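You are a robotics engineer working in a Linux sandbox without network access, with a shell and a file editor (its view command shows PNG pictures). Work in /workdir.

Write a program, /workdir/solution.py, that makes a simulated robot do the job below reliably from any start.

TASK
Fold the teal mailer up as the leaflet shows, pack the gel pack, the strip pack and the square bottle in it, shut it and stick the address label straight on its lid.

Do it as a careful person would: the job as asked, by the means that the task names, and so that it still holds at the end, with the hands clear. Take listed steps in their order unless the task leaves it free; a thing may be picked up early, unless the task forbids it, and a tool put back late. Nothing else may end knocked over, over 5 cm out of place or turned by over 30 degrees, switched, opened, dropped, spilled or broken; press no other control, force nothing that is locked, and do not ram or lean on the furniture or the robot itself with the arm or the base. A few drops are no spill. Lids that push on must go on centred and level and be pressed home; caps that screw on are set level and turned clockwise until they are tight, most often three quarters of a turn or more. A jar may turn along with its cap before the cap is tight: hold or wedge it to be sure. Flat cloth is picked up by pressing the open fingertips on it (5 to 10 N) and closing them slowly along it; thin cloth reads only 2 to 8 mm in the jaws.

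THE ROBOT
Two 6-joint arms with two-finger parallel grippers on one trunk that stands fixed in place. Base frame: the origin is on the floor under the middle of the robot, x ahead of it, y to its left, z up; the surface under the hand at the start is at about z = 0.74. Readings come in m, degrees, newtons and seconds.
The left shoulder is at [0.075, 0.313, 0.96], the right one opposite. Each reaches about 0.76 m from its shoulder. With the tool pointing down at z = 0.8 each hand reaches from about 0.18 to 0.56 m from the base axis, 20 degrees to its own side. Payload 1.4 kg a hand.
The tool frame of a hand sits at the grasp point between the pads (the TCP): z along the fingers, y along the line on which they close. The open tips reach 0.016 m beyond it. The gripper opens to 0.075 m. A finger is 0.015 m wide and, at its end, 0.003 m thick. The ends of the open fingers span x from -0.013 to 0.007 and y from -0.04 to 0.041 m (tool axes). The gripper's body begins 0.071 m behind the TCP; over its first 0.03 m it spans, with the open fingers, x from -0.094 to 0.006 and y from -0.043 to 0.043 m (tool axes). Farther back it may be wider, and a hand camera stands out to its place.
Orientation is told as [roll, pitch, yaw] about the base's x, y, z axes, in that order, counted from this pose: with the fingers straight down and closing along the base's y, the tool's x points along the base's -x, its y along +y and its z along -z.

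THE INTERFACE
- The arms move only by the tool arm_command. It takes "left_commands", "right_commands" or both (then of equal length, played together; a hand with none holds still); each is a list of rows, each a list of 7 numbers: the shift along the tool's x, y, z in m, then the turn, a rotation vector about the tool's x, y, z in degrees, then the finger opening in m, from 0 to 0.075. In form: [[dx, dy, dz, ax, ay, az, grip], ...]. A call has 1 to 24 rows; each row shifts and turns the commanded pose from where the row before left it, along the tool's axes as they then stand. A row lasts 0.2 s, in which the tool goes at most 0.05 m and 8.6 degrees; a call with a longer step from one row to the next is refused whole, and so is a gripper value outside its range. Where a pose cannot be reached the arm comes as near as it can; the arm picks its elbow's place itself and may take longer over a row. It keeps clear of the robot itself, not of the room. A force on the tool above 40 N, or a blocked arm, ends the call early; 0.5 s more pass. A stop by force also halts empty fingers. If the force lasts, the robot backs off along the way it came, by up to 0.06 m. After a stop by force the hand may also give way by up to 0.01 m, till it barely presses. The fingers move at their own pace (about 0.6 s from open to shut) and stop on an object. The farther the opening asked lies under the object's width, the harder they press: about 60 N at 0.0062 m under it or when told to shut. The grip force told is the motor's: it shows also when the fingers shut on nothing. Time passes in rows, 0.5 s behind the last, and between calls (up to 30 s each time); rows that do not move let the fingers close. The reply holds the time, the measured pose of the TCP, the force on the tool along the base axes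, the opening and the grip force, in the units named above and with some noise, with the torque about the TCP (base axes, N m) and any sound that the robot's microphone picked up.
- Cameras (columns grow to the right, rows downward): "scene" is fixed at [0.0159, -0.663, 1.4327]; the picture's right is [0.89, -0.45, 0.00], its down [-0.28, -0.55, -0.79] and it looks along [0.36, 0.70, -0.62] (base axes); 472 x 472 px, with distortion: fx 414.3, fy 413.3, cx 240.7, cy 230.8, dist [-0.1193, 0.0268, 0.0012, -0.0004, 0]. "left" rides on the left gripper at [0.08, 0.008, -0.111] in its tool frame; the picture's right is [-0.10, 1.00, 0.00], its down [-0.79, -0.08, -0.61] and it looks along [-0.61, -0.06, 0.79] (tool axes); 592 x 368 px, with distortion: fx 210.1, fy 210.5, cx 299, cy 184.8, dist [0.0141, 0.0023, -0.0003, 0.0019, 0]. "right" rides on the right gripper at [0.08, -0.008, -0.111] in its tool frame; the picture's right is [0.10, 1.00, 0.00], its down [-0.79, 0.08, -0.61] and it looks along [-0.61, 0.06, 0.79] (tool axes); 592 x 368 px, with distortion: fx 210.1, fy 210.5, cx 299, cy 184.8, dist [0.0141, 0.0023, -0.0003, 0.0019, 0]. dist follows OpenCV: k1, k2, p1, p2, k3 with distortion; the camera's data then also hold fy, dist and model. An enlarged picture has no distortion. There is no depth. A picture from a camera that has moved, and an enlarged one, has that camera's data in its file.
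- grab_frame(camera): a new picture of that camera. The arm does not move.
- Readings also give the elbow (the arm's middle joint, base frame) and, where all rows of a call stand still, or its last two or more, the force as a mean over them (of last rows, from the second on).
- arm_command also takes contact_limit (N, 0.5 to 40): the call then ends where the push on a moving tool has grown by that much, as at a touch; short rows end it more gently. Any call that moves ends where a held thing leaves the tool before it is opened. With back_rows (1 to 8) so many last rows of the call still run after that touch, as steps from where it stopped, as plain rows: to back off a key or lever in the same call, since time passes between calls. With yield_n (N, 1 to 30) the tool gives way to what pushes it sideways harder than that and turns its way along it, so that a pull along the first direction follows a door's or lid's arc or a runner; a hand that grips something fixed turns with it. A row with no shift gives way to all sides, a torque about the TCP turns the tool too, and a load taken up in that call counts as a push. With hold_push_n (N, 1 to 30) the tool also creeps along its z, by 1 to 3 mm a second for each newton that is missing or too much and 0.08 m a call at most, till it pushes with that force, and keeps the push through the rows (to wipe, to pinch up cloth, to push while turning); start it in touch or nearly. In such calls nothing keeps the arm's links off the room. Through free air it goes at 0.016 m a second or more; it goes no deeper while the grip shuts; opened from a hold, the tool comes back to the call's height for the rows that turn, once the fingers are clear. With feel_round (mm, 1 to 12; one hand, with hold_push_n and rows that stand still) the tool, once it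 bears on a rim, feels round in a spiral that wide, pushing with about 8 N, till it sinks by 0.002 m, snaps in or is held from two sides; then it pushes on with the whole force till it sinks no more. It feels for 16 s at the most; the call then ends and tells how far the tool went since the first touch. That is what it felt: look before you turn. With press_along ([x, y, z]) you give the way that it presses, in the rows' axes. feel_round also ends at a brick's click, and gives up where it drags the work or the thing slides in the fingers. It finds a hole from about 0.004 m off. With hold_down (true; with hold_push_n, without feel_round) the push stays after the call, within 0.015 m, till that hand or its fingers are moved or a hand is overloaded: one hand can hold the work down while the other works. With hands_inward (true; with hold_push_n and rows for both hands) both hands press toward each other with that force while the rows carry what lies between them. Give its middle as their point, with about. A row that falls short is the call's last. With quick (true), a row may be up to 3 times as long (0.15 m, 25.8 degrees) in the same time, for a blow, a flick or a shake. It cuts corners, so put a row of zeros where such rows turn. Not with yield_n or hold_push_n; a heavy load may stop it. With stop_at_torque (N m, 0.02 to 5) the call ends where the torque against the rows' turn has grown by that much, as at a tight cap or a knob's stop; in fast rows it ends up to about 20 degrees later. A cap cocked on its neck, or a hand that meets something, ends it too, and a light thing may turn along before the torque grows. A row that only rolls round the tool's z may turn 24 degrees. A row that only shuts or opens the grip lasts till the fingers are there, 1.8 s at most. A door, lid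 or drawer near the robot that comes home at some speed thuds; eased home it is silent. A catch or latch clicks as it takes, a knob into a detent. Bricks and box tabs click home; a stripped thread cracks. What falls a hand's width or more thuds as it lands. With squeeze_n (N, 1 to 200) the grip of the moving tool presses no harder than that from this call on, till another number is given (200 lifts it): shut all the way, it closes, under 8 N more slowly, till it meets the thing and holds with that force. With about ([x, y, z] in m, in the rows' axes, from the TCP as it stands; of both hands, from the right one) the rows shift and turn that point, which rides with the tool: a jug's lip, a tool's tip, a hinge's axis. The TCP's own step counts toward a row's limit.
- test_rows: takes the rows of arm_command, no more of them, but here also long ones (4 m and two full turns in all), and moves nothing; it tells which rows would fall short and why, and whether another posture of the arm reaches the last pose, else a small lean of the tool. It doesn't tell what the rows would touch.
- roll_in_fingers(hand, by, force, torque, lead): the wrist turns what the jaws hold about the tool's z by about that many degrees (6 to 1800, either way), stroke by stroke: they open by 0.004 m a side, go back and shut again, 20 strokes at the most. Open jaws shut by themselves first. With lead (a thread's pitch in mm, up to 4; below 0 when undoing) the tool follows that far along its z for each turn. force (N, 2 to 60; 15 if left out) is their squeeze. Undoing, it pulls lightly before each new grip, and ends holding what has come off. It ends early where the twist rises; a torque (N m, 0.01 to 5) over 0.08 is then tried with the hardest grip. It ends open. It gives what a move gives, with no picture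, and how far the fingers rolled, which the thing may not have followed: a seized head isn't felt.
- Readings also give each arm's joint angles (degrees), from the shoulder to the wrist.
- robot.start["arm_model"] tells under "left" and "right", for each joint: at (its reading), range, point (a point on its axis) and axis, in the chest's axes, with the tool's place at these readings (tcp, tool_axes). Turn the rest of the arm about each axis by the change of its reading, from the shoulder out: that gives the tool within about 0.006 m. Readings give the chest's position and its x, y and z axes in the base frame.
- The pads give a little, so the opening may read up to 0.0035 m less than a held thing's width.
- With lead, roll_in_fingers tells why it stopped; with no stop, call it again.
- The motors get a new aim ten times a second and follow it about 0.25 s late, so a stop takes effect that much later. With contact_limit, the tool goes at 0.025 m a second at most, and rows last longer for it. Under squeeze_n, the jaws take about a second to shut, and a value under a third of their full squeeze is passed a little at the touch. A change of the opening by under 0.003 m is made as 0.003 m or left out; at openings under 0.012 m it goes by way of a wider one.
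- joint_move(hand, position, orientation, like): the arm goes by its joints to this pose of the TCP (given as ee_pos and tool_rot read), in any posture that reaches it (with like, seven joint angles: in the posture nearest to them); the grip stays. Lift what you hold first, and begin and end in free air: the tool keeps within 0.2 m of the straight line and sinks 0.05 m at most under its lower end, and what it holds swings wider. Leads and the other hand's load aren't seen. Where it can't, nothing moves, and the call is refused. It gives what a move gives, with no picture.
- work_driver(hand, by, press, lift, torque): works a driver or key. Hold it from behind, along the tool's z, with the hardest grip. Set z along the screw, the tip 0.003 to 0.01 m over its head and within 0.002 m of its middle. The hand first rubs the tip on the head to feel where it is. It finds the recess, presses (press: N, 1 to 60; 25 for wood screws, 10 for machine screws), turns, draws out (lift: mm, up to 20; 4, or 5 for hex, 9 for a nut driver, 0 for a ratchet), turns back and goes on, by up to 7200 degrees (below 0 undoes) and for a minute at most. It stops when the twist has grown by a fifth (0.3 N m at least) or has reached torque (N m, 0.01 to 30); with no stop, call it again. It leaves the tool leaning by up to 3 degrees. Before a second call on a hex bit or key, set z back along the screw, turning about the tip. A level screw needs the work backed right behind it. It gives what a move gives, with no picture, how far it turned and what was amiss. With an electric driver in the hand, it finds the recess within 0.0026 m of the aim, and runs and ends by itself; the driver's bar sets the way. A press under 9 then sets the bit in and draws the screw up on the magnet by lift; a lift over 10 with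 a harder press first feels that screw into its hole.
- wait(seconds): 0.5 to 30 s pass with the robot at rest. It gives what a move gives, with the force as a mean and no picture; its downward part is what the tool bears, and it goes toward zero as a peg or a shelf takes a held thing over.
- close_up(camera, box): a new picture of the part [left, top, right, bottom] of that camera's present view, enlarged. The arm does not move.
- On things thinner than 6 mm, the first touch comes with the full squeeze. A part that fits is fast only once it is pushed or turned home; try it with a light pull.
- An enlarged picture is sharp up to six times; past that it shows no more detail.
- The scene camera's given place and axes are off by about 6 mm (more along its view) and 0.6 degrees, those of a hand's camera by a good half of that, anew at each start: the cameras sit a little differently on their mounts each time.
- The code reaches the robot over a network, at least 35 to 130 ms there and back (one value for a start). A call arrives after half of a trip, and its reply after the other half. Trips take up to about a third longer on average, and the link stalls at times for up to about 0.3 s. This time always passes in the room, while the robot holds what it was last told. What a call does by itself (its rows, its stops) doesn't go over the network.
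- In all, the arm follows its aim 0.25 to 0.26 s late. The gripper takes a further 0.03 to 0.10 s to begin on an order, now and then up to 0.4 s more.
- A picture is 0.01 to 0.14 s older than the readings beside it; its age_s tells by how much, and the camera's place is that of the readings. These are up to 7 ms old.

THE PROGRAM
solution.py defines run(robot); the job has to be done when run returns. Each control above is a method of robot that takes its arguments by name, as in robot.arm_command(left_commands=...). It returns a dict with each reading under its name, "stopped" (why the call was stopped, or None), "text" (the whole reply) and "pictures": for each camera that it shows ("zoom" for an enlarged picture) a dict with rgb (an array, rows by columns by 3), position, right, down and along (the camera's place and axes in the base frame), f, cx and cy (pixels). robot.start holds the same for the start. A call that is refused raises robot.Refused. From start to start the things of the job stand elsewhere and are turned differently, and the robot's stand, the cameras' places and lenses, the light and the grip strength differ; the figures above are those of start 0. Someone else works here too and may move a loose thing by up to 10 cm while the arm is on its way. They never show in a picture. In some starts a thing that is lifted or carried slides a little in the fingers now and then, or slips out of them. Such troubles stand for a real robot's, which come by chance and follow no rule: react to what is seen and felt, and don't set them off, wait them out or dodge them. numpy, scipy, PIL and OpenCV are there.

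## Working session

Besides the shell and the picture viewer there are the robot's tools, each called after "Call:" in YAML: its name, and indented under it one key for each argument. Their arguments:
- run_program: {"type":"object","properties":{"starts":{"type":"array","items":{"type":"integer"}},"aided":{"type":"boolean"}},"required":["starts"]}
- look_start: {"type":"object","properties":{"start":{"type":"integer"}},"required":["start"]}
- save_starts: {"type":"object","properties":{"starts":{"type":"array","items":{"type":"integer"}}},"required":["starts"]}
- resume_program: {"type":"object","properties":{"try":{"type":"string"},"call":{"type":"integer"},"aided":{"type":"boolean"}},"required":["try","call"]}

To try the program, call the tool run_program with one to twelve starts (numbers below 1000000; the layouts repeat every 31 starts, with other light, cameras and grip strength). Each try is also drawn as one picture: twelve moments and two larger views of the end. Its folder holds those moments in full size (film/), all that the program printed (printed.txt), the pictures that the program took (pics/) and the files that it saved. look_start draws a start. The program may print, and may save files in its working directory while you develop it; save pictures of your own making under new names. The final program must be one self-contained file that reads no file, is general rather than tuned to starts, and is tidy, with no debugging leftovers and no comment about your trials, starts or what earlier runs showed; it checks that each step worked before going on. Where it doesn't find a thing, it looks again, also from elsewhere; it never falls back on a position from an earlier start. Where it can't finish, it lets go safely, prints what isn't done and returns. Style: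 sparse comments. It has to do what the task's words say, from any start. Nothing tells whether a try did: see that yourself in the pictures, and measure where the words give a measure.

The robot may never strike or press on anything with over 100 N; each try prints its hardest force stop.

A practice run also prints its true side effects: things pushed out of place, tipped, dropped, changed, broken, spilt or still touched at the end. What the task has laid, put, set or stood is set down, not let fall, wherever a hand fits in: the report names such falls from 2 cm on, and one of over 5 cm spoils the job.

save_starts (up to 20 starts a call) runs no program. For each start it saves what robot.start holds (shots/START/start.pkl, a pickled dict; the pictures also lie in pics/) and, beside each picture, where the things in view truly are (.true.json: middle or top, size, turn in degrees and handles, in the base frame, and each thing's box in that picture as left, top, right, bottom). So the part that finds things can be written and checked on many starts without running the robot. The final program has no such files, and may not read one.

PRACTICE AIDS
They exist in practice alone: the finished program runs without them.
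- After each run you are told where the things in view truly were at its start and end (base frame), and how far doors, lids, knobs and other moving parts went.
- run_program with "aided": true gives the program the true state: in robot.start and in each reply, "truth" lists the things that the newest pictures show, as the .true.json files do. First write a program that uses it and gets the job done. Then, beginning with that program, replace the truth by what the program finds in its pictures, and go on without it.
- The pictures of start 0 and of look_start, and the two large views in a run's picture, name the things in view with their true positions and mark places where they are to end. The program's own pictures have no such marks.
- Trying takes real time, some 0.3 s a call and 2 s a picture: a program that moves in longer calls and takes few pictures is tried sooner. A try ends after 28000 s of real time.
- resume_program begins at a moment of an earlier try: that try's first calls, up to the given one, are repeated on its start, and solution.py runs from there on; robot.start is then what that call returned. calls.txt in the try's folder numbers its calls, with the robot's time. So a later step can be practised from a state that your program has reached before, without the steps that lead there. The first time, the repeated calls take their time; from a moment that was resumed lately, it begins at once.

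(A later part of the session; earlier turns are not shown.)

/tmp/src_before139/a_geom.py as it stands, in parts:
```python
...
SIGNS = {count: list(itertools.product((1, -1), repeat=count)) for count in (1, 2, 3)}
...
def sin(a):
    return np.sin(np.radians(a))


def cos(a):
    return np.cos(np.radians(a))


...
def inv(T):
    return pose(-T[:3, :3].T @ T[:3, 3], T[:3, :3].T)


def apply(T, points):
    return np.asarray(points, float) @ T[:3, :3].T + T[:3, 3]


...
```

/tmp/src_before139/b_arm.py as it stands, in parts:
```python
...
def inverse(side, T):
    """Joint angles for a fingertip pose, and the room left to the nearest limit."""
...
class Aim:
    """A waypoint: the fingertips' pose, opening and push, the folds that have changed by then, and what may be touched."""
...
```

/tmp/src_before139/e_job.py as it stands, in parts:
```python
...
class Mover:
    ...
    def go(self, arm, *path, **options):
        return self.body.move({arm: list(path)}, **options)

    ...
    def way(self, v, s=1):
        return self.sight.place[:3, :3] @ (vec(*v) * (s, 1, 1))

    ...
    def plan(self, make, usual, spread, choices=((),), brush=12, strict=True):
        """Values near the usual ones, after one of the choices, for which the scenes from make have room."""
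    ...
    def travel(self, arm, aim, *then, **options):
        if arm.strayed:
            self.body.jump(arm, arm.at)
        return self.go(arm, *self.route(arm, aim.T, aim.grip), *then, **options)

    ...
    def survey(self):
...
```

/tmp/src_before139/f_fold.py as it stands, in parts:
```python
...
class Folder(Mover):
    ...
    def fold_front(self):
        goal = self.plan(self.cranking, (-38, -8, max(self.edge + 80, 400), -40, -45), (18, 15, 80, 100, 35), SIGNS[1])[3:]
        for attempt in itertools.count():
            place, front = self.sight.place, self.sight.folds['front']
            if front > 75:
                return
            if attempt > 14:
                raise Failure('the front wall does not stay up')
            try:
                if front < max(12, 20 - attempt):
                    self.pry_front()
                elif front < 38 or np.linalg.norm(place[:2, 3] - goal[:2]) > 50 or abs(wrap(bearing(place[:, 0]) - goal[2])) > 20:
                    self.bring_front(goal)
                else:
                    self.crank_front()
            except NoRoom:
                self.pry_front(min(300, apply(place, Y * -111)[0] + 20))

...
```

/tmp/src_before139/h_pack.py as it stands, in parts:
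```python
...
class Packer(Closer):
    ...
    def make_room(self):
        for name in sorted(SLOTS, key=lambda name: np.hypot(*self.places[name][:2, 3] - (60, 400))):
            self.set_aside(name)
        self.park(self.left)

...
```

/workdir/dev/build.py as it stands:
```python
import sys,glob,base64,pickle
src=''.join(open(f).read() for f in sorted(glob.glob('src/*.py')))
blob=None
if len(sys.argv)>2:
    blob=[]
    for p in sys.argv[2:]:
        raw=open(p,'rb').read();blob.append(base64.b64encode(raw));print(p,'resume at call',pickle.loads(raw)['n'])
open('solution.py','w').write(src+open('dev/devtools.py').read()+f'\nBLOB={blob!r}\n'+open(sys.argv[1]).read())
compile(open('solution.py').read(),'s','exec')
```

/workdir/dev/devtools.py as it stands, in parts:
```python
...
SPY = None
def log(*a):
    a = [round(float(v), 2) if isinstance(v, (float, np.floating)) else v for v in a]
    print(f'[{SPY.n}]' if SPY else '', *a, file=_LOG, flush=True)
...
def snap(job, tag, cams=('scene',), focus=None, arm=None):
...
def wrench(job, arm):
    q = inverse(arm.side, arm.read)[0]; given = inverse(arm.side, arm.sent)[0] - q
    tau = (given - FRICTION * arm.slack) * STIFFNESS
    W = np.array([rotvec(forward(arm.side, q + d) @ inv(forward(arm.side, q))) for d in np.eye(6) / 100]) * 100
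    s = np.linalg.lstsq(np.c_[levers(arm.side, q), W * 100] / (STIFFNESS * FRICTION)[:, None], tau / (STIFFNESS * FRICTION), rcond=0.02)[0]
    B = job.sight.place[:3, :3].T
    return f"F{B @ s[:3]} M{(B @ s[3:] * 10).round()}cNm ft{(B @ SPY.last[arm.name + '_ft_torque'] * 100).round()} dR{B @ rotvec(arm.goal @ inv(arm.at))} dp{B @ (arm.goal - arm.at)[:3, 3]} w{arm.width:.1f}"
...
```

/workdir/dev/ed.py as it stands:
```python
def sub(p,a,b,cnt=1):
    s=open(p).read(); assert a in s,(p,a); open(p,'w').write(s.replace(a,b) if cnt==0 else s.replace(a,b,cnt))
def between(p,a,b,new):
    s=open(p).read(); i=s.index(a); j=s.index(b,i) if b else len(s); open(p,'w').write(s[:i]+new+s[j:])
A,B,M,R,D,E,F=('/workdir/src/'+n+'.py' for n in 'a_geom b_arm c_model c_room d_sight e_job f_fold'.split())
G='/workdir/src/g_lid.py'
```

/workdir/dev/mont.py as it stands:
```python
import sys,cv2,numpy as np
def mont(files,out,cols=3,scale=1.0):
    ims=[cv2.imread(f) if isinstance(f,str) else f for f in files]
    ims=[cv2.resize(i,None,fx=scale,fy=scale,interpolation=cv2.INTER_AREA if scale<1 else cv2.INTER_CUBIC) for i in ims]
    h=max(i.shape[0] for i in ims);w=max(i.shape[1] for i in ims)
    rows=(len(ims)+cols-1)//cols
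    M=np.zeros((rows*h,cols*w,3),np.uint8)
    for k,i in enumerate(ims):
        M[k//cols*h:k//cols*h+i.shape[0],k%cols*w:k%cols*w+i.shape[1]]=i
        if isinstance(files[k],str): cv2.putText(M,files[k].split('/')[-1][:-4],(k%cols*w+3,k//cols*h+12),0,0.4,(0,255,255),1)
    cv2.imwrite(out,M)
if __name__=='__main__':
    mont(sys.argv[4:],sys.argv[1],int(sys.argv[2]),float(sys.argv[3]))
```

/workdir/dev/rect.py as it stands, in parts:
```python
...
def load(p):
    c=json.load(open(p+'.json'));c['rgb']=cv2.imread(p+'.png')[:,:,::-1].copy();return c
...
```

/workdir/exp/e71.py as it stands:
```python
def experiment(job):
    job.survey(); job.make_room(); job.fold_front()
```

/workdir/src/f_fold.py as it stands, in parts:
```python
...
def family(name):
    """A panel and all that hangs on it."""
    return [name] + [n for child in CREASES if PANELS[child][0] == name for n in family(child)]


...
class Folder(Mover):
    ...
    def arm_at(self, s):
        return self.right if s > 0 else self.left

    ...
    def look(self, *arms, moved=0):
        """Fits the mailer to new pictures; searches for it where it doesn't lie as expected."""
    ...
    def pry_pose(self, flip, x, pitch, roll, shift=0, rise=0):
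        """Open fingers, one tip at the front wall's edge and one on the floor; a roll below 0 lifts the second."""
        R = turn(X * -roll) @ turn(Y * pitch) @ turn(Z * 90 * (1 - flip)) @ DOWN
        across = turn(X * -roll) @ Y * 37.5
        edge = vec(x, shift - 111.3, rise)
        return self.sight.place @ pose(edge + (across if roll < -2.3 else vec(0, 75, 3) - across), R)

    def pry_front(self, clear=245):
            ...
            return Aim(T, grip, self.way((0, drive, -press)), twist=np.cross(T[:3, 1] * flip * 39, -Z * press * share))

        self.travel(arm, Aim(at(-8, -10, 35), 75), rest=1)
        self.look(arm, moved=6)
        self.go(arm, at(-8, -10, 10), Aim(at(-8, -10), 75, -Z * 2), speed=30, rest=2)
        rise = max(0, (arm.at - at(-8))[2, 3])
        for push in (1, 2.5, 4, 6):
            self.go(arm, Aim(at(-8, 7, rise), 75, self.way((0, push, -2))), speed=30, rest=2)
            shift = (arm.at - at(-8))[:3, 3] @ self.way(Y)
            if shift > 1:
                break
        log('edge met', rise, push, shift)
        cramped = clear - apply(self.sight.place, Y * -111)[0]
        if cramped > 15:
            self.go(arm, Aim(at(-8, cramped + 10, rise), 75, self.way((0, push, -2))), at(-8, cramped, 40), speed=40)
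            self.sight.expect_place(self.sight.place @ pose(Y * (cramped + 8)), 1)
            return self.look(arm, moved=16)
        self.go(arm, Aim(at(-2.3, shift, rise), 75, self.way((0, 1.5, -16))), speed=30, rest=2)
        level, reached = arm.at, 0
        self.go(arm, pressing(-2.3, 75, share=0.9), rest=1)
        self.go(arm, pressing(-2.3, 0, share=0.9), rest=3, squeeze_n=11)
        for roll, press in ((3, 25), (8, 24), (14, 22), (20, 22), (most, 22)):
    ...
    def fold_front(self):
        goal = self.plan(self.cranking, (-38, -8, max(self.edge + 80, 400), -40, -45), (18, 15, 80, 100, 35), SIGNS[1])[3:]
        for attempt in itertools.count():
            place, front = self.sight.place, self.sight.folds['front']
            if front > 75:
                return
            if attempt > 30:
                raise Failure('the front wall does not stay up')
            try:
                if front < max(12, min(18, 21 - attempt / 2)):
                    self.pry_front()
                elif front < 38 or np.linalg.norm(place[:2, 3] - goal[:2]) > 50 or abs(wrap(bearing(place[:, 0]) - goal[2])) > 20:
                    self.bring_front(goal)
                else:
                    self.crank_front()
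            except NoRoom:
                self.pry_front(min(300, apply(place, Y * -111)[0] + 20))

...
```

```bash
cd /workdir; cat > exp/e72.py <<'EOF'
def probe(self, k):
    def prying(side, flip, half, x, pitch, roll):
        return [{self.arm_at(side): Aim(self.pry_pose(flip, half * x, pitch, *where), 75, -Z * press, touch=family('front'))}
                for where, press in (((-8, -10, 35), 0), ((0,), 20), ((roll,), 20))]
    if not hasattr(self, 'pp'): self.pp = self.plan(prying, (45, 0, 28), (22, 22, 8), SIGNS[3])
    side, flip, half, x, pitch, most = self.pp
    arm = self.arm_at(side)
    def at(*where):
        return self.pry_pose(flip, half * x, pitch, *where)
    def say(tag):
        B = inv(self.sight.place)
        e = apply(B @ arm.at, -Y * flip * 37.5); i = apply(B @ arm.at, Y * flip * 37.5)
        log(tag, 'edge', e - (0, -111.3, 0), 'inner', i[2].round(1), 'dq', inverse(arm.side, arm.sent)[0] - inverse(arm.side, arm.read)[0], wrench(self, arm).split(' ')[0:0], 'F', B[:3, :3] @ arm.force, 'ft', B[:3, :3] @ SPY.last[arm.name + '_force'])
    self.travel(arm, Aim(at(-8, -10, 35), 75), rest=1)
    self.look(arm, moved=6)
    log('q', inverse(arm.side, arm.read)[0], 'bias', arm.bias)
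    say('hover')
    self.go(arm, at(-8, -10, 10), speed=30, rest=2); say('10')
    if k == 0:
        self.go(arm, Aim(at(-8, -10), 75, -Z * 2), speed=30, rest=2); say('down')
        for push in (1, 2.5, 4, 6):
            self.go(arm, Aim(at(-8, 7), 75, self.way((0, push, -2))), speed=30, rest=2); say(f'push{push}')
        snap(self, 'stuck', ('scene', arm.name), focus=((half * x, -90, 10), 70))
    else:
        for z in (6, 4, 2, 0, -2, -4):
            self.go(arm, at(-8, -10, z), speed=30, rest=2); say(f'z{z}')
        self.go(arm, at(-8, -10, 10), speed=30, rest=2)
        for y in (-10, -5, 0, 5):
            self.go(arm, at(-8, y, 1.0 * (k - 1)), speed=30, rest=2); say(f'y{y}')
    self.go(arm, at(0, -5, 45))

def experiment(job):
    job.survey(); job.make_room()
    for k in (0, 1, 0, 2, 0):
        probe(job, k)
EOF
python3 dev/build.py exp/e72.py
```

```text
(no output)
```

Call:
run_program:
  starts: [153]
  aided: true

```text
start 153: the program ran to its end; ended at 195 s after 138 calls; force stops 0; side effects: none; picture: runs/141_start153/film.png
truly, at the start (base frame, m): teal mailer middle [0.464, -0.009, 0.741], turned -81.0 degrees; gel pack middle [0.536, 0.409, 0.748], turned 38.0 degrees; teal mailer inside top [0.468, -0.008, 0.743], turned -81.0 degrees; strip pack middle [0.643, 0.301, 0.748], turned -40.0 degrees; square bottle middle [0.437, 0.296, 0.755], turned 99.0 degrees; address label middle [0.565, -0.284, 0.815], turned -126.0 degrees; teal mailer right inner wall middle [0.496, -0.198, 0.741], turned to 0.0 degrees (shut 90.0, open 0.0); teal mailer right front ear middle [0.403, -0.14, 0.741], turned to -0.0 degrees (shut 90.0, open 0.0); label feeder middle [0.595, -0.306, 0.777], turned -126.0 degrees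; teal mailer right wall top middle [0.491, -0.167, 0.741], turned to 0.0 degrees (shut 90.0, open 0.0); teal mailer right outer wall middle [0.485, -0.135, 0.741], turned to -0.0 degrees (shut 90.0, open 0.0); manifold lid middle [0.443, 0.774, 0.765], turned -90.0 degrees
truly, at the end (base frame, m): teal mailer middle [0.499, -0.001, 0.742], turned -77.0 degrees; gel pack middle [0.517, 0.396, 0.748], turned 29.0 degrees; teal mailer inside top [0.503, 0.0, 0.743], turned -77.0 degrees; strip pack middle [0.413, 0.389, 0.748], turned 119.0 degrees; square bottle middle [0.448, 0.485, 0.755], turned 88.0 degrees; address label middle [0.565, -0.284, 0.815], turned -126.0 degrees; teal mailer front wall middle [0.418, -0.019, 0.742], turned to -0.0 degrees (shut 90.0, open 0.0); teal mailer right front ear middle [0.446, -0.135, 0.742], turned to 0.0 degrees (shut 90.0, open 0.0); teal mailer right outer wall middle [0.528, -0.125, 0.742], turned to -0.0 degrees (shut 90.0, open 0.0); teal mailer right wall top middle [0.535, -0.157, 0.742], turned to 0.0 degrees (shut 90.0, open 0.0); teal mailer left front ear middle [0.393, 0.097, 0.742], turned to 0.0 degrees (shut 90.0, open 0.0); teal mailer right inner wall middle [0.542, -0.187, 0.742], turned to 0.0 degrees (shut 90.0, open 0.0); teal mailer back wall middle [0.58, 0.018, 0.742], turned to -0.0 degrees (shut 90.0, open 0.0); teal mailer left outer wall middle [0.471, 0.124, 0.742], turned to -0.0 degrees (shut 90.0, open 0.0); teal mailer right back ear middle [0.605, -0.098, 0.742], turned to 0.0 degrees (shut 90.0, open 0.0); teal mailer left wall top middle [0.463, 0.155, 0.742], turned to 0.0 degrees (shut 90.0, open 0.0)
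truly, parts that move: teal mailer right inner wall turns from 90 (shut) to 0 (open) degrees: 0 at the start, 0 to 0 on the way, 0 at the end; teal mailer right front ear turns from 90 (shut) to 0 (open) degrees: -0 at the start, -0 to -0 on the way, 0 at the end; teal mailer right wall top turns from 90 (shut) to 0 (open) degrees: 0 at the start, 0 to 0 on the way, 0 at the end; teal mailer right outer wall turns from 90 (shut) to 0 (open) degrees: -0 at the start, -0 to -0 on the way, -0 at the end; teal mailer left inner wall turns from 90 (shut) to 0 (open) degrees: 0 at the start, 0 to 0 on the way, 0 at the end; teal mailer left wall top turns from 90 (shut) to 0 (open) degrees: 0 at the start, 0 to 0 on the way, 0 at the end; teal mailer left front ear turns from 90 (shut) to 0 (open) degrees: -0 at the start, -0 to -0 on the way, 0 at the end; teal mailer left outer wall turns from 90 (shut) to 0 (open) degrees: -0 at the start, -0 to -0 on the way, -0 at the end
```

```bash
cd /workdir; python3 dev/final.py; d=$(ls -d runs/* | tail -1); sed -n '/plan prying/,$p' $d/log.txt | sed -E 's/ +/ /g; s/\[ /[/g' | cut -c1-200
```

```text
2677 lines; longest 130 ; over 130: 0
[69] plan prying [1. 1. 1. 46. 8. 25.] [6. 29. 136. 50. 50. 50.] 0.0 
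[73] look 0.95 [0. 0.] err [-10.4 5.1 -0. ] 1.6 
[73] q [26.4 31.1 112.2 28.4 6. -105. ] bias [1.5 -0.1 0.2 -2.3 -0.6 -2.3]
[73] hover edge [44.2 -9.2 34.9] inner 45.8 dq [-0.1 0.6 -0.6 0.1 -0.2 0.1] [] F [0.1 0.1 -0.3] ft [0.6 -1.7 0.8]
[74] 10 edge [47.6 -13.1 9.4] inner 19.7 dq [-0.1 0.8 -0.2 -0.1 0.1 0.1] [] F [-0.4 0.2 -1. ] ft [1.2 -0.3 -0.2]
[75] down edge [48.6 -14.9 -3.1] inner 6.2 dq [-0.2 0.8 -0.2 -0.2 -0.3 0.2] [] F [-0.2 0.3 -1.4] ft [-0.6 -0.7 -0. ]
[76] push1 edge [50. -8.8 -4.9] inner 1.7 dq [-0.6 0.7 -1.1 -2.7 -0.5 -0. ] [] F [0.1 1.9 -0. ] ft [0.6 -5.1 2. ]
[77] push2.5 edge [50. -7.9 -4.5] inner 2.0 dq [-0.6 -0.3 -1.3 -5.6 -1. -0.6] [] F [0.1 4. 0.1] ft [-0.1 -5. 0.8]
[78] push4 edge [50.2 -7.1 -4.4] inner 2.3 dq [-0.8 -0.9 -1.7 -7.5 -1.3 -1.2] [] F [0.4 5.4 1.1] ft [0.5 -6.5 -0.4]
[79] push6 edge [50.3 -6.6 -4.4] inner 2.4 dq [-1. -1.2 -2.3 -10.1 -1.8 -1.8] [] F [0.4 7.3 1.1] ft [-0.7 -7. 0.3]
[81] stuck [0.464, -0.009, 0.742] -81.0 t0 | 
[85] look 0.95 [0. 0.] err [-10.6 5.2 -0. ] 1.6 
[85] q [26. 31.1 112.3 28.9 6.1 -104.4] bias [1.5 -0.1 0.2 -2.3 -0.6 -2.3]
[85] hover edge [47.5 -11.4 34.2] inner 44.4 dq [0.2 -0.5 0.3 -0.4 -0.3 -0.4] [] F [-0.1 0.4 -0.5] ft [0.1 1. -0.2]
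[86] 10 edge [46.1 -12.1 9. ] inner 19.2 dq [0.1 0.5 0.2 -0.2 -0.2 -0.3] [] F [-0.7 0.4 -2.1] ft [0.5 -0.5 0.6]
[87] z6 edge [46.4 -11.5 5.3] inner 15.5 dq [0. 0.5 -0. -0.3 -0.1 -0.1] [] F [-0.5 0.4 -1.5] ft [0.1 -0.9 1.1]
[88] z4 edge [46.5 -10.6 4.4] inner 14.7 dq [0. 0.6 -0.2 -0.4 -0.1 0. ] [] F [-0.6 0.5 -1.6] ft [-0.3 -0.7 0.8]
[89] z2 edge [46.8 -11.9 1. ] inner 10.8 dq [0. 0.4 -0.1 -0.7 -0.1 0.2] [] F [-0.5 0.5 -1.2] ft [0.6 -1.6 0.6]
[90] z0 edge [46.7 -9.9 0.3] inner 10.8 dq [0. 0.6 -0. -0.3 -0.1 0.1] [] F [-0.6 0.4 -1.6] ft [-0. -0.2 1.2]
[91] z-2 edge [46.2 -9.3 -1.9] inner 8.6 dq [0. 0.4 0.3 -0.4 -0.1 -0.2] [] F [-0.6 0.4 -1.7] ft [0.4 0.2 1.3]
[92] z-4 edge [46.5 -11.6 -5. ] inner 5.5 dq [-0.1 0.6 -0.1 0.1 -0.1 -0.1] [] F [-0.3 0.1 -1.2] ft [-0.2 -0.4 0.5]
[94] y-10 edge [46.3 -9. 0.5] inner 11.0 dq [-0. 0.5 -0. -0.4 -0. 0.1] [] F [-0.5 0.4 -1.2] ft [0.3 -1.3 -0. ]
[95] y-5 edge [47. -7.6 -0. ] inner 10.5 dq [-0.3 1. -1.3 0.8 0.1 0.4] [] F [0.6 -0.6 1.1] ft [0.8 -1.6 0.3]
[96] y0 edge [47.3 -0.5 0.1] inner 10.3 dq [-0.2 0.6 -0.5 0.1 0.2 0.5] [] F [-0. -0.1 0.2] ft [-0.1 -0.5 -0.6]
[97] y5 edge [46.9 2. 0.1] inner 9.7 dq [-0.3 0.7 -0.6 -0.3 0.4 0.6] [] F [0. 0. 0.8] ft [0.5 -1.6 1.4]
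[101] look 0.95 [0. 0.] err [-10.6 5.1 -0. ] 0.8 
[101] q [26.3 31.4 111.9 29.1 5.9 -104.7] bias [1.4 -0.1 0.2 -2.3 -0.6 -2.4]
[101] hover edge [46.1 -13.9 33.5] inner 43.6 dq [-0. -0.8 0.6 -0.6 -0. -0.1] [] F [0.1 0.3 0.6] ft [0.5 1.6 -1.6]
[102] 10 edge [46.4 -13. 9.9] inner 20.0 dq [-0.3 0.8 0.1 -0.5 0.3 0.4] [] F [-0.4 0.3 -0.6] ft [0. 0.1 0.2]
[103] down edge [49.4 -17.7 -4.7] inner 4.3 dq [-0.2 0.9 -0.2 0.1 -0.1 0.4] [] F [-0. 0. -0.7] ft [1. 0.3 0.6]
[104] push1 edge [49.5 -11.1 -4.3] inner 1.8 dq [-0.6 0.8 -1.4 -2.9 -0.7 0.1] [] F [0.2 2.2 -0.4] ft [1.9 -5.7 3.9]
[105] push2.5 edge [49.9 -10. -4.5] inner 1.9 dq [-0.7 0.3 -1.8 -5.4 -1.3 -0.5] [] F [0.2 4. -0.5] ft [0.3 -7.6 1.1]
[106] push4 edge [50. -9.3 -4.4] inner 2.1 dq [-0.8 -0.3 -2.2 -7.4 -1.8 -1.1] [] F [0.5 5.5 -0.1] ft [-0.4 -8.9 1.3]
[107] push6 edge [49.8 -8.6 -4.3] inner 2.5 dq [-1.1 -0.9 -2.8 -9.9 -2.4 -1.7] [] F [0.9 7.3 0.8] ft [-0.9 -8.5 0.2]
[109] stuck [0.467, -0.008, 0.742] -80.0 t0 | 
[113] look 0.95 [0. 0.] err [-10.9 5.1 -0. ] 0.8 
[113] q [26. 32. 111.2 29.3 6.5 -104.1] bias [1.4 -0.1 0.2 -2.3 -0.6 -2.4]
[113] hover edge [46.6 -11.5 33.4] inner 43.3 dq [0.2 -0.8 0.4 -0.4 -0.6 -0.4] [] F [0.1 0.4 -0.4] ft [-0.6 0.9 -0.1]
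[114] 10 edge [46. -12.3 10.2] inner 20.6 dq [0. 0.9 -0.1 -0.2 -0.2 0.1] [] F [-0.6 0.4 -2.3] ft [0.1 -0.4 1.1]
[115] z6 edge [47.3 -12.7 5.3] inner 15.0 dq [-0. 0.5 -0.4 -0.9 -0. 0.2] [] F [-0.5 0.6 -1.1] ft [0.4 -2.4 0.3]
[116] z4 edge [46.8 -12. 3.5] inner 13.5 dq [-0.1 0.5 -0.3 -0.7 0.2 0.2] [] F [-0.5 0.5 -0.6] ft [-0. -1.8 -0.2]
[117] z2 edge [46.1 -9. 3. ] inner 13.8 dq [-0.1 0.7 -0.3 -0.1 0.3 0.2] [] F [-0.4 0.1 -0.5] ft [1. -1.3 0.8]
[118] z0 edge [46.1 -9.2 0.7] inner 11.4 dq [-0.2 0.7 -0.2 -0.2 0.4 0.2] [] F [-0.4 0.1 -0.3] ft [-0.4 -0.5 1.2]
[119] z-2 edge [46.5 -8.9 -0.2] inner 10.5 dq [-0.1 0.8 -0. -0.5 0.4 0.2] [] F [-0.7 0.3 -1. ] ft [0.3 0. 2.2]
[120] z-4 edge [46.1 -9. -0.2] inner 10.5 dq [-0.2 1.1 0.2 -0.8 0.4 0.2] [] F [-1.2 0.6 -2.2] ft [0.2 -0. 3.5]
[122] y-10 edge [46.4 -9.4 0.9] inner 11.4 dq [-0. 0.4 0.2 -0.3 0.2 0.1] [] F [-0.6 0.2 -1.1] ft [0. -0.4 0.7]
[123] y-5 edge [46.4 -5.7 0.5] inner 10.7 dq [-0.2 0.5 -0.5 0.3 0.1 0.4] [] F [0.3 -0.3 0.6] ft [0.6 -2.3 0.1]
[124] y0 edge [47.2 0.6 1.2] inner 11.6 dq [-0.1 0.6 -0.5 0.3 0. 0.3] [] F [0.1 -0.2 -0.1] ft [-0. -2.2 -0. ]
[125] y5 edge [47.4 3.8 0.3] inner 10.4 dq [-0.1 0.5 -0.5 0.2 -0. 0.2] [] F [0.2 -0.1 0.2] ft [-0.2 -1. -0.3]
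[129] look 0.95 [0. 0.] err [-10.7 4.7 -0. ] 1.3 
[129] q [25.9 31.9 111.1 29.6 6.4 -104. ] bias [1.4 -0.1 0.2 -2.3 -0.7 -2.4]
[129] hover edge [46.2 -15.2 34.2] inner 44.2 dq [0.3 -0.7 0.5 -0.6 -0.5 -0.5] [] F [-0.3 0.6 -1.2] ft [-0.1 1.5 -0.3]
[130] 10 edge [47.6 -14.2 8.4] inner 18.4 dq [-0.1 0.7 -0.6 -0.2 -0. 0.2] [] F [-0.2 0.2 -0.6] ft [0.2 -2.6 -0.5]
[131] down edge [48.9 -15.9 -0.7] inner 8.4 dq [0. 1.2 -0.3 -0.7 -0.7 -0.1] [] F [-0.8 0.9 -3.5] ft [-0.4 -1.4 4.3]
[132] push1 edge [49.3 -14.9 -0.7] inner 4.1 dq [-0.6 1.2 -1.1 -4.5 -1.3 -0.2] [] F [-0.4 3.4 -3.1] ft [-0.1 -5.8 4. ]
[133] push2.5 edge [49.7 -11.7 -0.6] inner 4.8 dq [-0.6 0.9 -1.4 -6.7 -2.2 -0.9] [] F [-0.5 5.2 -4.4] ft [0.3 -4.2 4.7]
[134] push4 edge [47.2 28.6 1.3] inner 17.8 dq [-0.4 0.7 -1.5 -0.7 -0.7 -0.5] [] F [0.7 0.7 0.3] ft [0. -1.3 0.2]
[135] push6 edge [42.8 50. 9.3] inner 30.7 dq [-0.2 0.4 -0.7 -0.2 -0.2 -0.2] [] F [0.3 0.2 0.1] ft [0.5 -1.8 0.4]
[137] stuck [0.499, -0.001, 0.742] -77.0 t0 | 
[138] real 145.49 cpu 11.39
```

```bash
cd /workdir; d=runs/141_start153; rm -f pics/m.png; python3 dev/mont.py pics/m.png 2 1.0 $d/s080_stuck.jpg $d/s081_stuck.jpg; for d in runs/135_* runs/136_*; do s=${d##*start}; echo -n "$s L$((s%31)) "; grep -m1 " edge " $d/log.txt | cut -d' ' -f2-3 | tr '\n' ' '; python3 - <<EOF
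import json,glob,math
t=json.load(open(glob.glob('/workdir/shots/$((s%31))/**/*scene.true.json',recursive=True)[0]))
t=t if isinstance(t,list) else t.get('things',t)
m=[x for x in t if x['name']=='teal mailer'][0]
c=m['centre'];a=math.radians(m['yaw'])
print('front edge x',[round(1000*c[0]+x*math.cos(a)+111.3*math.sin(a)) for x in (-45,45)])
EOF
done; grep -n "def free_table" -A22 src/d_things.py
```

```text
124 L0 edge 266.0 front edge x [263, 246]
125 L1 edge 302.0 front edge x [327, 361]
129 L5 edge 248.0 front edge x [273, 282]
130 L6 edge 358.0 front edge x [321, 316]
132 L8 edge 196.0 front edge x [208, 187]
133 L9 edge 304.0 front edge x [326, 371]
134 L10 edge 310.0 front edge x [378, 338]
135 L11 edge 318.0 front edge x [286, 297]
136 L12 edge 354.0 front edge x [401, 360]
137 L13 edge 308.0 front edge x [325, 323]
138 L14 edge 342.0 front edge x [324, 322]
139 L15 edge 362.0 front edge x [360, 365]
140 L16 edge 294.0 front edge x [363, 323]
142 L18 edge 198.0 front edge x [267, 229]
143 L19 edge 290.0 front edge x [322, 301]
144 L20 edge 214.0 front edge x [241, 291]
146 L22 edge 258.0 front edge x [286, 327]
147 L23 edge 260.0 front edge x [417, 346]
149 L25 edge 306.0 front edge x [347, 353]
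150 L26 edge 306.0 front edge x [355, 323]
151 L27 edge 302.0 front edge x [432, 375]
152 L28 edge 358.0 front edge x [379, 347]
153 L29 edge 346.0 front edge x [347, 361]
156 L1 edge 300.0 front edge x [327, 361]
147:    def free_table(self, bare):
148-        """The x of the table's near edge, and points along the other borders of its free part."""
149-        starts = GRID[(bare & (GRID[..., 0] > 160)).argmax(0), 0, 0]
150-        edge = np.median(starts[abs(abs(GRID[0, :, 1]) - 400) < 130])
151-        card = apply(self.sight.place, np.vstack(list(POINTS.values())))
152-        covered = np.zeros(bare.shape, bool)
153-        covered[tuple(((card - GRID[0, 0])[:, :2] / CELL).astype(int).T)] = True
154-        _, parts = cv2.connectedComponents(morph(bare | covered, cv2.MORPH_CLOSE, 21).astype('u1'))
155-        free = parts == np.bincount(parts[covered]).argmax()
156-        self.free = morph(free, cv2.MORPH_DILATE, 5)
157-        return edge, GRID[morph(free, cv2.MORPH_DILATE, 3) & ~free & (GRID[..., 0] > edge + 30)][::3]
158-
159-    def clutter(self, covered, known):
160-        """Points round what covers these cells apart from the known points; it no longer counts as free table."""
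161-        apart = cKDTree(known[:, :2]).query(GRID[..., :2], distance_upper_bound=30)[0] > 25
162-        covered = morph(covered & apart, cv2.MORPH_OPEN, 7)
163-        self.free &= ~covered
164-        rim = GRID[covered & ~morph(covered, cv2.MORPH_ERODE, 3)][::2]
165-        return np.vstack([NOTHING] + [rim + Z * height for height in (0, 20, 40)])
166-
167-
```

View /workdir/pics/m.png

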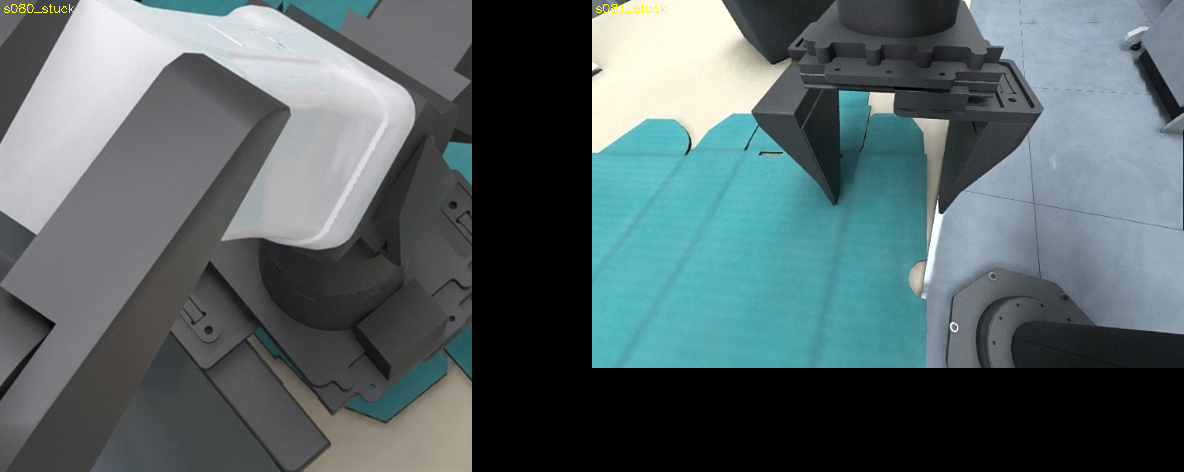

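```bash
cd /workdir; cp /tmp/src_before139/f_fold.py src/f_fold.py; cat > /tmp/p.py <<'EOF'
exec(open('/workdir/dev/ed.py').read())
p='/workdir/src/f_fold.py'
sub(p,"""        self.travel(arm, Aim(at(-8, -10, 35), 75), rest=1)
""","""        def gone(along):
            return (arm.at - at(-8))[:3, 3] @ along

        self.travel(arm, Aim(at(-8, -10, 35), 75), rest=1)
""")
sub(p,"""        cramped = clear - apply(self.sight.place, Y * -111)[0]
""","""        for height in (1, 2):
            # A tip that has come down beyond the table's edge catches on it, and has to be lifted over it.
            if gone(self.way(Y)) < -2:
                log('stalled', gone(self.way(Y)), gone(Z))
                self.go(arm, at(-8, -14), at(-8, -14, 8), at(-8, -12, height), speed=30, rest=2)
                rise = 2 * height - gone(Z)
                self.go(arm, at(-8, -12, rise), at(-8, 10, rise), speed=30, rest=1)
                log('level', rise, gone(self.way(Y)), gone(Z))
        cramped = clear - apply(self.sight.place, Y * -111)[0]
""")
sub(p,"""        shift = (arm.at - at(-8))[:3, 3] @ self.way(Y)
""","""        shift = gone(self.way(Y))
        log('edge met', 0, 0, shift)
""")
sub(p,"if attempt > 14:","if attempt > 30:")
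sub(p,"if front < max(12, 20 - attempt):","if front < np.interp(attempt, (6, 18), (18, 12)):")
EOF
python3 /tmp/p.py; python3 dev/build.py exp/e71.py
```

```text
(no output)
```

Call:
run_program:
  starts: [124,139,153,1021,136]
  aided: true

```text
start 124: the program ran to its end; ended at 258 s after 143 calls; force stops 0; side effects: none; picture: runs/142_start124/film.png
truly, at the start (base frame, m): teal mailer middle [0.364, 0.006, 0.741], turned -101.0 degrees; gel pack middle [0.546, 0.207, 0.748], turned 161.0 degrees; teal mailer inside top [0.367, 0.005, 0.743], turned -101.0 degrees; strip pack middle [0.404, 0.346, 0.748], turned -76.0 degrees; square bottle middle [0.312, 0.286, 0.755], turned 113.0 degrees; address label middle [0.407, -0.37, 0.815], turned -76.0 degrees; teal mailer right outer wall middle [0.339, -0.119, 0.741], turned to -0.0 degrees (shut 90.0, open 0.0); teal mailer left wall top middle [0.394, 0.163, 0.741], turned to 0.0 degrees (shut 90.0, open 0.0); teal mailer left inner wall middle [0.4, 0.194, 0.741], turned to 0.0 degrees (shut 90.0, open 0.0); teal mailer right front ear middle [0.261, -0.095, 0.741], turned to -0.0 degrees (shut 90.0, open 0.0); teal mailer left front ear middle [0.306, 0.138, 0.741], turned to -0.0 degrees (shut 90.0, open 0.0); teal mailer left outer wall middle [0.388, 0.131, 0.741], turned to -0.0 degrees (shut 90.0, open 0.0); teal mailer right wall top middle [0.333, -0.151, 0.741], turned to 0.0 degrees (shut 90.0, open 0.0); teal mailer right inner wall middle [0.327, -0.182, 0.741], turned to 0.0 degrees (shut 90.0, open 0.0); teal mailer front wall middle [0.282, 0.022, 0.741], turned to 0.0 degrees (shut 90.0, open 0.0); teal mailer right back ear middle [0.421, -0.126, 0.741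], turned to 0.0 degrees (shut 90.0, open 0.0)
truly, at the end (base frame, m): teal mailer middle [0.396, -0.035, 0.742], turned -45.0 degrees; gel pack middle [0.513, 0.391, 0.748], turned 150.0 degrees; teal mailer inside top [0.399, -0.032, 0.743], turned -45.0 degrees; strip pack middle [0.424, 0.498, 0.748], turned -90.0 degrees; square bottle middle [0.318, 0.495, 0.755], turned 120.0 degrees; address label middle [0.407, -0.37, 0.815], turned -76.0 degrees; label feeder middle [0.443, -0.361, 0.777], turned -76.0 degrees; teal mailer right front ear middle [0.43, -0.165, 0.768], turned to -30.4 degrees (shut 90.0, open 0.0); teal mailer left inner wall middle [0.26, 0.1, 0.742], turned to 0.0 degrees (shut 90.0, open 0.0); teal mailer left lid wing middle [0.435, 0.159, 0.742], turned to 0.6 degrees (shut 90.0, open 0.0); teal mailer left back ear middle [0.369, 0.107, 0.742], turned to 0.8 degrees (shut 90.0, open 0.0); teal mailer front wall middle [0.356, -0.075, 0.77], turned to 84.8 degrees (shut 90.0, open 0.0); teal mailer left wall top middle [0.282, 0.078, 0.742], turned to 0.0 degrees (shut 90.0, open 0.0); teal mailer left outer wall middle [0.305, 0.055, 0.742], turned to 0.5 degrees (shut 90.0, open 0.0); teal mailer right outer wall middle [0.486, -0.125, 0.742], turned to -0.0 degrees (shut 90.0, open 0.0); teal mailer right wall top middle [0.509, -0.147, 0.742], turned to 0.0 degrees (shut 90.0, open 0.0)
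truly, parts that move: teal mailer right outer wall turns from 90 (shut) to 0 (open) degrees: -0 at the start, -0 to 0.9 on the way, -0 at the end; teal mailer left wall top turns from 90 (shut) to 0 (open) degrees: 0 at the start, 0 to 0 on the way, 0 at the end; teal mailer left inner wall turns from 90 (shut) to 0 (open) degrees: 0 at the start, 0 to 0 on the way, 0 at the end; teal mailer right front ear turns from 90 (shut) to 0 (open) degrees: -0 at the start, -55.2 to -0 on the way, -30.4 at the end; teal mailer left front ear turns from 90 (shut) to 0 (open) degrees: -0 at the start, -55.2 to -0 on the way, -30.4 at the end; teal mailer left outer wall turns from 90 (shut) to 0 (open) degrees: -0 at the start, -0 to 0.8 on the way, 0.5 at the end; teal mailer right wall top turns from 90 (shut) to 0 (open) degrees: 0 at the start, 0 to 0 on the way, 0 at the end; teal mailer right inner wall turns from 90 (shut) to 0 (open) degrees: 0 at the start, 0 to 0 on the way, -0 at the end

start 139: the program ran to its end; ended at 291 s after 133 calls; force stops 0; side effects: none; picture: runs/142_start139/film.png
truly, at the start (base frame, m): teal mailer middle [0.474, 0.003, 0.741], turned -87.0 degrees; gel pack middle [0.664, 0.285, 0.748], turned 114.0 degrees; teal mailer inside top [0.478, 0.004, 0.743], turned -87.0 degrees; strip pack middle [0.473, 0.314, 0.748], turned -19.0 degrees; square bottle middle [0.421, 0.43, 0.755], turned -115.0 degrees; address label middle [0.517, -0.391, 0.815], turned -56.0 degrees; teal mailer right front ear middle [0.398, -0.119, 0.741], turned to -0.0 degrees (shut 90.0, open 0.0); teal mailer front wall middle [0.392, 0.0, 0.741], turned to 0.0 degrees (shut 90.0, open 0.0); teal mailer right outer wall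 middle [0.48, -0.124, 0.741], turned to -0.0 degrees (shut 90.0, open 0.0); teal mailer right wall top middle [0.482, -0.156, 0.741], turned to 0.0 degrees (shut 90.0, open 0.0); teal mailer left front ear middle [0.388, 0.118, 0.741], turned to -0.0 degrees (shut 90.0, open 0.0); teal mailer right inner wall middle [0.483, -0.188, 0.741], turned to 0.0 degrees (shut 90.0, open 0.0); teal mailer left inner wall middle [0.466, 0.195, 0.741], turned to 0.0 degrees (shut 90.0, open 0.0); teal mailer left wall top middle [0.467, 0.163, 0.741], turned to 0.0 degrees (shut 90.0, open 0.0); teal mailer left outer wall middle [0.469, 0.131, 0.741], turned to -0.0 degrees (shut 90.0, open 0.0); teal mailer right back ear middle [0.561, -0.111, 0.741], turned to 0.0 degrees (shut 90.0, open 0.0)
truly, at the end (base frame, m): teal mailer middle [0.45, -0.015, 0.742], turned -39.0 degrees; gel pack middle [0.514, 0.404, 0.748], turned 92.0 degrees; teal mailer inside top [0.453, -0.012, 0.743], turned -39.0 degrees; strip pack middle [0.485, 0.52, 0.748], turned -30.0 degrees; square bottle middle [0.421, 0.43, 0.755], turned -115.0 degrees; address label middle [0.517, -0.391, 0.815], turned -56.0 degrees; teal mailer left inner wall middle [0.301, 0.105, 0.741], turned to -0.0 degrees (shut 90.0, open 0.0); teal mailer left back ear middle [0.409, 0.123, 0.742], turned to 0.9 degrees (shut 90.0, open 0.0); teal mailer left wall top middle [0.325, 0.085, 0.741], turned to -0.0 degrees (shut 90.0, open 0.0); teal mailer left lid wing middle [0.469, 0.181, 0.742], turned to 0.9 degrees (shut 90.0, open 0.0); teal mailer right front ear middle [0.498, -0.141, 0.768], turned to -28.1 degrees (shut 90.0, open 0.0); teal mailer front wall middle [0.414, -0.06, 0.77], turned to 83.8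 degrees (shut 90.0, open 0.0); teal mailer left outer wall middle [0.351, 0.065, 0.742], turned to -0.0 degrees (shut 90.0, open 0.0); label feeder middle [0.548, -0.37, 0.777], turned -56.0 degrees; teal mailer left front ear middle [0.317, 0.004, 0.768], turned to -28.1 degrees (shut 90.0, open 0.0); teal mailer right outer wall middle [0.55, -0.095, 0.742], turned to 0.0 degrees (shut 90.0, open 0.0)
truly, parts that move: teal mailer right front ear turns from 90 (shut) to 0 (open) degrees: -0 at the start, -51.5 to -0 on the way, -28.1 at the end; teal mailer front wall turns from 90 (shut) to 0 (open) degrees: 0 at the start, 0 to 154.3 on the way, 83.8 at the end; teal mailer right outer wall turns from 90 (shut) to 0 (open) degrees: -0 at the start, -0 to 0.9 on the way, 0 at the end; teal mailer right wall top turns from 90 (shut) to 0 (open) degrees: 0 at the start, 0 to 0 on the way, 0 at the end; teal mailer left front ear turns from 90 (shut) to 0 (open) degrees: -0 at the start, -51.5 to -0 on the way, -28.1 at the end; teal mailer right inner wall turns from 90 (shut) to 0 (open) degrees: 0 at the start, 0 to 0 on the way, 0 at the end; teal mailer left inner wall turns from 90 (shut) to 0 (open) degrees: 0 at the start, 0 to 0 on the way, -0 at the end; teal mailer left wall top turns from 90 (shut) to 0 (open) degrees: 0 at the start, 0 to 0 on the way, -0 at the end

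start 153: the program ran to its end; ended at 383 s after 208 calls; force stops 0; side effects: none; picture: runs/142_start153/film.png
truly, at the start (base frame, m): teal mailer middle [0.464, -0.009, 0.741], turned -81.0 degrees; gel pack middle [0.536, 0.409, 0.748], turned 38.0 degrees; teal mailer inside top [0.468, -0.008, 0.743], turned -81.0 degrees; strip pack middle [0.643, 0.301, 0.748], turned -40.0 degrees; square bottle middle [0.437, 0.296, 0.755], turned 99.0 degrees; address label middle [0.565, -0.284, 0.815], turned -126.0 degrees; teal mailer right inner wall middle [0.496, -0.198, 0.741], turned to 0.0 degrees (shut 90.0, open 0.0); teal mailer right front ear middle [0.403, -0.14, 0.741], turned to -0.0 degrees (shut 90.0, open 0.0); label feeder middle [0.595, -0.306, 0.777], turned -126.0 degrees; teal mailer right wall top middle [0.491, -0.167, 0.741], turned to 0.0 degrees (shut 90.0, open 0.0); teal mailer right outer wall middle [0.485, -0.135, 0.741], turned to -0.0 degrees (shut 90.0, open 0.0); manifold lid middle [0.443, 0.774, 0.765], turned -90.0 degrees
truly, at the end (base frame, m): teal mailer middle [0.446, 0.006, 0.742], turned -42.0 degrees; gel pack middle [0.519, 0.397, 0.748], turned 29.0 degrees; teal mailer inside top [0.449, 0.009, 0.743], turned -42.0 degrees; strip pack middle [0.413, 0.389, 0.748], turned 119.0 degrees; square bottle middle [0.449, 0.487, 0.755], turned 89.0 degrees; address label middle [0.565, -0.284, 0.815], turned -126.0 degrees; teal mailer left inner wall middle [0.305, 0.135, 0.742], turned to -0.0 degrees (shut 90.0, open 0.0); teal mailer left wall top middle [0.328, 0.114, 0.742], turned to 0.0 degrees (shut 90.0, open 0.0); teal mailer left back ear middle [0.414, 0.146, 0.742],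 turned to 1.0 degrees (shut 90.0, open 0.0); teal mailer left lid wing middle [0.478, 0.2, 0.742], turned to 1.2 degrees (shut 90.0, open 0.0); teal mailer left outer wall middle [0.352, 0.092, 0.742], turned to 0.1 degrees (shut 90.0, open 0.0); teal mailer left front ear middle [0.315, 0.033, 0.768], turned to -29.1 degrees (shut 90.0, open 0.0); teal mailer right front ear middle [0.486, -0.123, 0.768], turned to -29.1 degrees (shut 90.0, open 0.0); teal mailer front wall middle [0.408, -0.036, 0.77], turned to 84.6 degrees (shut 90.0, open 0.0); label feeder middle [0.595, -0.306, 0.777], turned -126.0 degrees; teal mailer back wall middle [0.502, 0.067, 0.742], turned to -0.0 degrees (shut 90.0, open 0.0)
truly, parts that move: teal mailer right inner wall turns from 90 (shut) to 0 (open) degrees: 0 at the start, 0 to 0 on the way, -0 at the end; teal mailer right front ear turns from 90 (shut) to 0 (open) degrees: -0 at the start, -53.1 to -0 on the way, -29.1 at the end; teal mailer right wall top turns from 90 (shut) to 0 (open) degrees: 0 at the start, 0 to 0 on the way, 0 at the end; teal mailer right outer wall turns from 90 (shut) to 0 (open) degrees: -0 at the start, -0 to 0.2 on the way, 0 at the end; teal mailer left inner wall turns from 90 (shut) to 0 (open) degrees: 0 at the start, 0 to 0 on the way, -0 at the end; teal mailer left wall top turns from 90 (shut) to 0 (open) degrees: 0 at the start, 0 to 0 on the way, 0 at the end; teal mailer left front ear turns from 90 (shut) to 0 (open) degrees: -0 at the start, -53.1 to -0 on the way, -29.1 at the end; teal mailer left outer wall turns from 90 (shut) to 0 (open) degrees: -0 at the start, -0 to 2.6 on the way, 0.1 at the end

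start 1021: the program ran to its end; ended at 439 s after 228 calls; force stops 0; side effects: none; picture: runs/142_start1021/film.png
truly, at the start (base frame, m): teal mailer middle [0.464, -0.009, 0.741], turned -81.0 degrees; gel pack middle [0.536, 0.409, 0.748], turned 38.0 degrees; teal mailer inside top [0.468, -0.008, 0.743], turned -81.0 degrees; strip pack middle [0.643, 0.301, 0.748], turned -40.0 degrees; square bottle middle [0.437, 0.296, 0.755], turned 99.0 degrees; address label middle [0.565, -0.284, 0.815], turned -126.0 degrees; teal mailer right inner wall middle [0.496, -0.198, 0.741], turned to 0.0 degrees (shut 90.0, open 0.0); teal mailer right front ear middle [0.403, -0.14, 0.741], turned to -0.0 degrees (shut 90.0, open 0.0); label feeder middle [0.595, -0.306, 0.777], turned -126.0 degrees; teal mailer right wall top middle [0.491, -0.167, 0.741], turned to 0.0 degrees (shut 90.0, open 0.0); teal mailer right outer wall middle [0.485, -0.135, 0.741], turned to -0.0 degrees (shut 90.0, open 0.0); manifold lid middle [0.443, 0.774, 0.765], turned -90.0 degrees
truly, at the end (base frame, m): teal mailer middle [0.455, -0.017, 0.742], turned -38.0 degrees; gel pack middle [0.527, 0.411, 0.748], turned 59.0 degrees; teal mailer inside top [0.458, -0.014, 0.743], turned -38.0 degrees; strip pack middle [0.419, 0.355, 0.748], turned -1.0 degrees; square bottle middle [0.44, 0.487, 0.755], turned 89.0 degrees; address label middle [0.565, -0.284, 0.815], turned -126.0 degrees; teal mailer left inner wall middle [0.303, 0.1, 0.742], turned to 0.1 degrees (shut 90.0, open 0.0); teal mailer left lid wing middle [0.47, 0.18, 0.742], turned to 1.3 degrees (shut 90.0, open 0.0); teal mailer left back ear middle [0.411, 0.12, 0.742], turned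 to 1.3 degrees (shut 90.0, open 0.0); teal mailer left wall top middle [0.329, 0.081, 0.742], turned to 0.0 degrees (shut 90.0, open 0.0); teal mailer left outer wall middle [0.354, 0.061, 0.742], turned to 0.0 degrees (shut 90.0, open 0.0); teal mailer right front ear middle [0.505, -0.142, 0.768], turned to -27.6 degrees (shut 90.0, open 0.0); teal mailer front wall middle [0.42, -0.062, 0.77], turned to 83.6 degrees (shut 90.0, open 0.0); teal mailer left front ear middle [0.322, 0.0, 0.768], turned to -27.6 degrees (shut 90.0, open 0.0); label feeder middle [0.595, -0.306, 0.777], turned -126.0 degrees; teal mailer lid middle [0.556, 0.113, 0.742], turned to 0.1 degrees (shut 90.0, open 0.0)
truly, parts that move: teal mailer right inner wall turns from 90 (shut) to 0 (open) degrees: 0 at the start, 0 to 0 on the way, 0 at the end; teal mailer right front ear turns from 90 (shut) to 0 (open) degrees: -0 at the start, -50.7 to -0 on the way, -27.6 at the end; teal mailer right wall top turns from 90 (shut) to 0 (open) degrees: 0 at the start, 0 to 0 on the way, -0 at the end; teal mailer right outer wall turns from 90 (shut) to 0 (open) degrees: -0 at the start, -0 to 0.5 on the way, 0 at the end; teal mailer left inner wall turns from 90 (shut) to 0 (open) degrees: 0 at the start, 0 to 0.1 on the way, 0.1 at the end; teal mailer left wall top turns from 90 (shut) to 0 (open) degrees: 0 at the start, 0 to 0.1 on the way, 0 at the end; teal mailer left front ear turns from 90 (shut) to 0 (open) degrees: -0 at the start, -50.7 to -0 on the way, -27.6 at the end; teal mailer left outer wall turns from 90 (shut) to 0 (open) degrees: -0 at the start, -0 to 0.9 on the way, 0 at the end

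start 136: the program ran to its end; ended at 105 s after 57 calls; force stops 0; side effects: none; picture: runs/142_start136/film.png
truly, at the start (base frame, m): teal mailer middle [0.48, -0.122, 0.741], turned -117.0 degrees; gel pack middle [0.746, 0.212, 0.748], turned -104.0 degrees; teal mailer inside top [0.484, -0.124, 0.743], turned -117.0 degrees; strip pack middle [0.541, 0.177, 0.748], turned -111.0 degrees; square bottle middle [0.542, 0.329, 0.755], turned -148.0 degrees; address label middle [0.474, -0.426, 0.815], turned -120.0 degrees; label feeder middle [0.506, -0.444, 0.777], turned -120.0 degrees; teal mailer right inner wall middle [0.394, -0.294, 0.741], turned to 0.0 degrees (shut 90.0, open 0.0); manifold lid middle [0.443, 0.674, 0.765], turned -90.0 degrees; teal mailer right wall top middle [0.409, -0.265, 0.741], turned to 0.0 degrees (shut 90.0, open 0.0); teal mailer right outer wall middle [0.423, -0.236, 0.741], turned to -0.0 degrees (shut 90.0, open 0.0); teal mailer right front ear middle [0.354, -0.192, 0.741], turned to -0.0 degrees (shut 90.0, open 0.0); teal mailer right back ear middle [0.5, -0.265, 0.741], turned to 0.0 degrees (shut 90.0, open 0.0); stopcock holder middle [0.55, 0.69, 0.748], turned -90.0 degrees; teal mailer right lid wing middle [0.579, -0.293, 0.741], turned to 0.0 degrees (shut 90.0, open 0.0)
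truly, at the end (base frame, m): teal mailer middle [0.48, -0.122, 0.741], turned -117.0 degrees; gel pack middle [0.843, 0.21, 0.748], turned -106.0 degrees; teal mailer inside top [0.484, -0.124, 0.743], turned -117.0 degrees; strip pack middle [0.536, 0.393, 0.748], turned -120.0 degrees; square bottle middle [0.506, 0.493, 0.755], turned -150.0 degrees; address label middle [0.474, -0.426, 0.815], turned -120.0 degrees; teal mailer left inner wall middle [0.566, 0.049, 0.741], turned to 0.0 degrees (shut 90.0, open 0.0); teal mailer right inner wall middle [0.394, -0.294, 0.741], turned to 0.0 degrees (shut 90.0, open 0.0); teal mailer right front ear middle [0.354, -0.192, 0.741], turned to -0.0 degrees (shut 90.0, open 0.0); teal mailer right wall top middle [0.409, -0.265, 0.741], turned to 0.0 degrees (shut 90.0, open 0.0); teal mailer right outer wall middle [0.423, -0.236, 0.741], turned to -0.0 degrees (shut 90.0, open 0.0); teal mailer left wall top middle [0.552, 0.021, 0.741], turned to 0.0 degrees (shut 90.0, open 0.0); teal mailer left outer wall middle [0.537, -0.008, 0.741], turned to -0.0 degrees (shut 90.0, open 0.0); teal mailer left back ear middle [0.606, -0.053, 0.741], turned to 0.0 degrees (shut 90.0, open 0.0); teal mailer right back ear middle [0.5, -0.265, 0.741], turned to 0.0 degrees (shut 90.0, open 0.0); label feeder middle [0.506, -0.444, 0.777], turned -120.0 degrees
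truly, parts that move: teal mailer right inner wall turns from 90 (shut) to 0 (open) degrees: 0 at the start, 0 to 0 on the way, 0 at the end; teal mailer right wall top turns from 90 (shut) to 0 (open) degrees: 0 at the start, 0 to 0 on the way, 0 at the end; teal mailer right outer wall turns from 90 (shut) to 0 (open) degrees: -0 at the start, -0 to -0 on the way, -0 at the end; teal mailer right front ear turns from 90 (shut) to 0 (open) degrees: -0 at the start, -0 to -0 on the way, -0 at the end; teal mailer right back ear turns from 90 (shut) to 0 (open) degrees: 0 at the start, 0 to 0 on the way, 0 at the end; teal mailer right lid wing turns from 90 (shut) to 0 (open) degrees: 0 at the start, 0 to 0 on the way, 0 at the end; teal mailer front wall turns from 90 (shut) to 0 (open) degrees: 0 at the start, 0 to 0 on the way, 0 at the end; teal mailer back wall turns from 90 (shut) to 0 (open) degrees: -0 at the start, -0 to -0 on the way, -0 at the end
EXC
```

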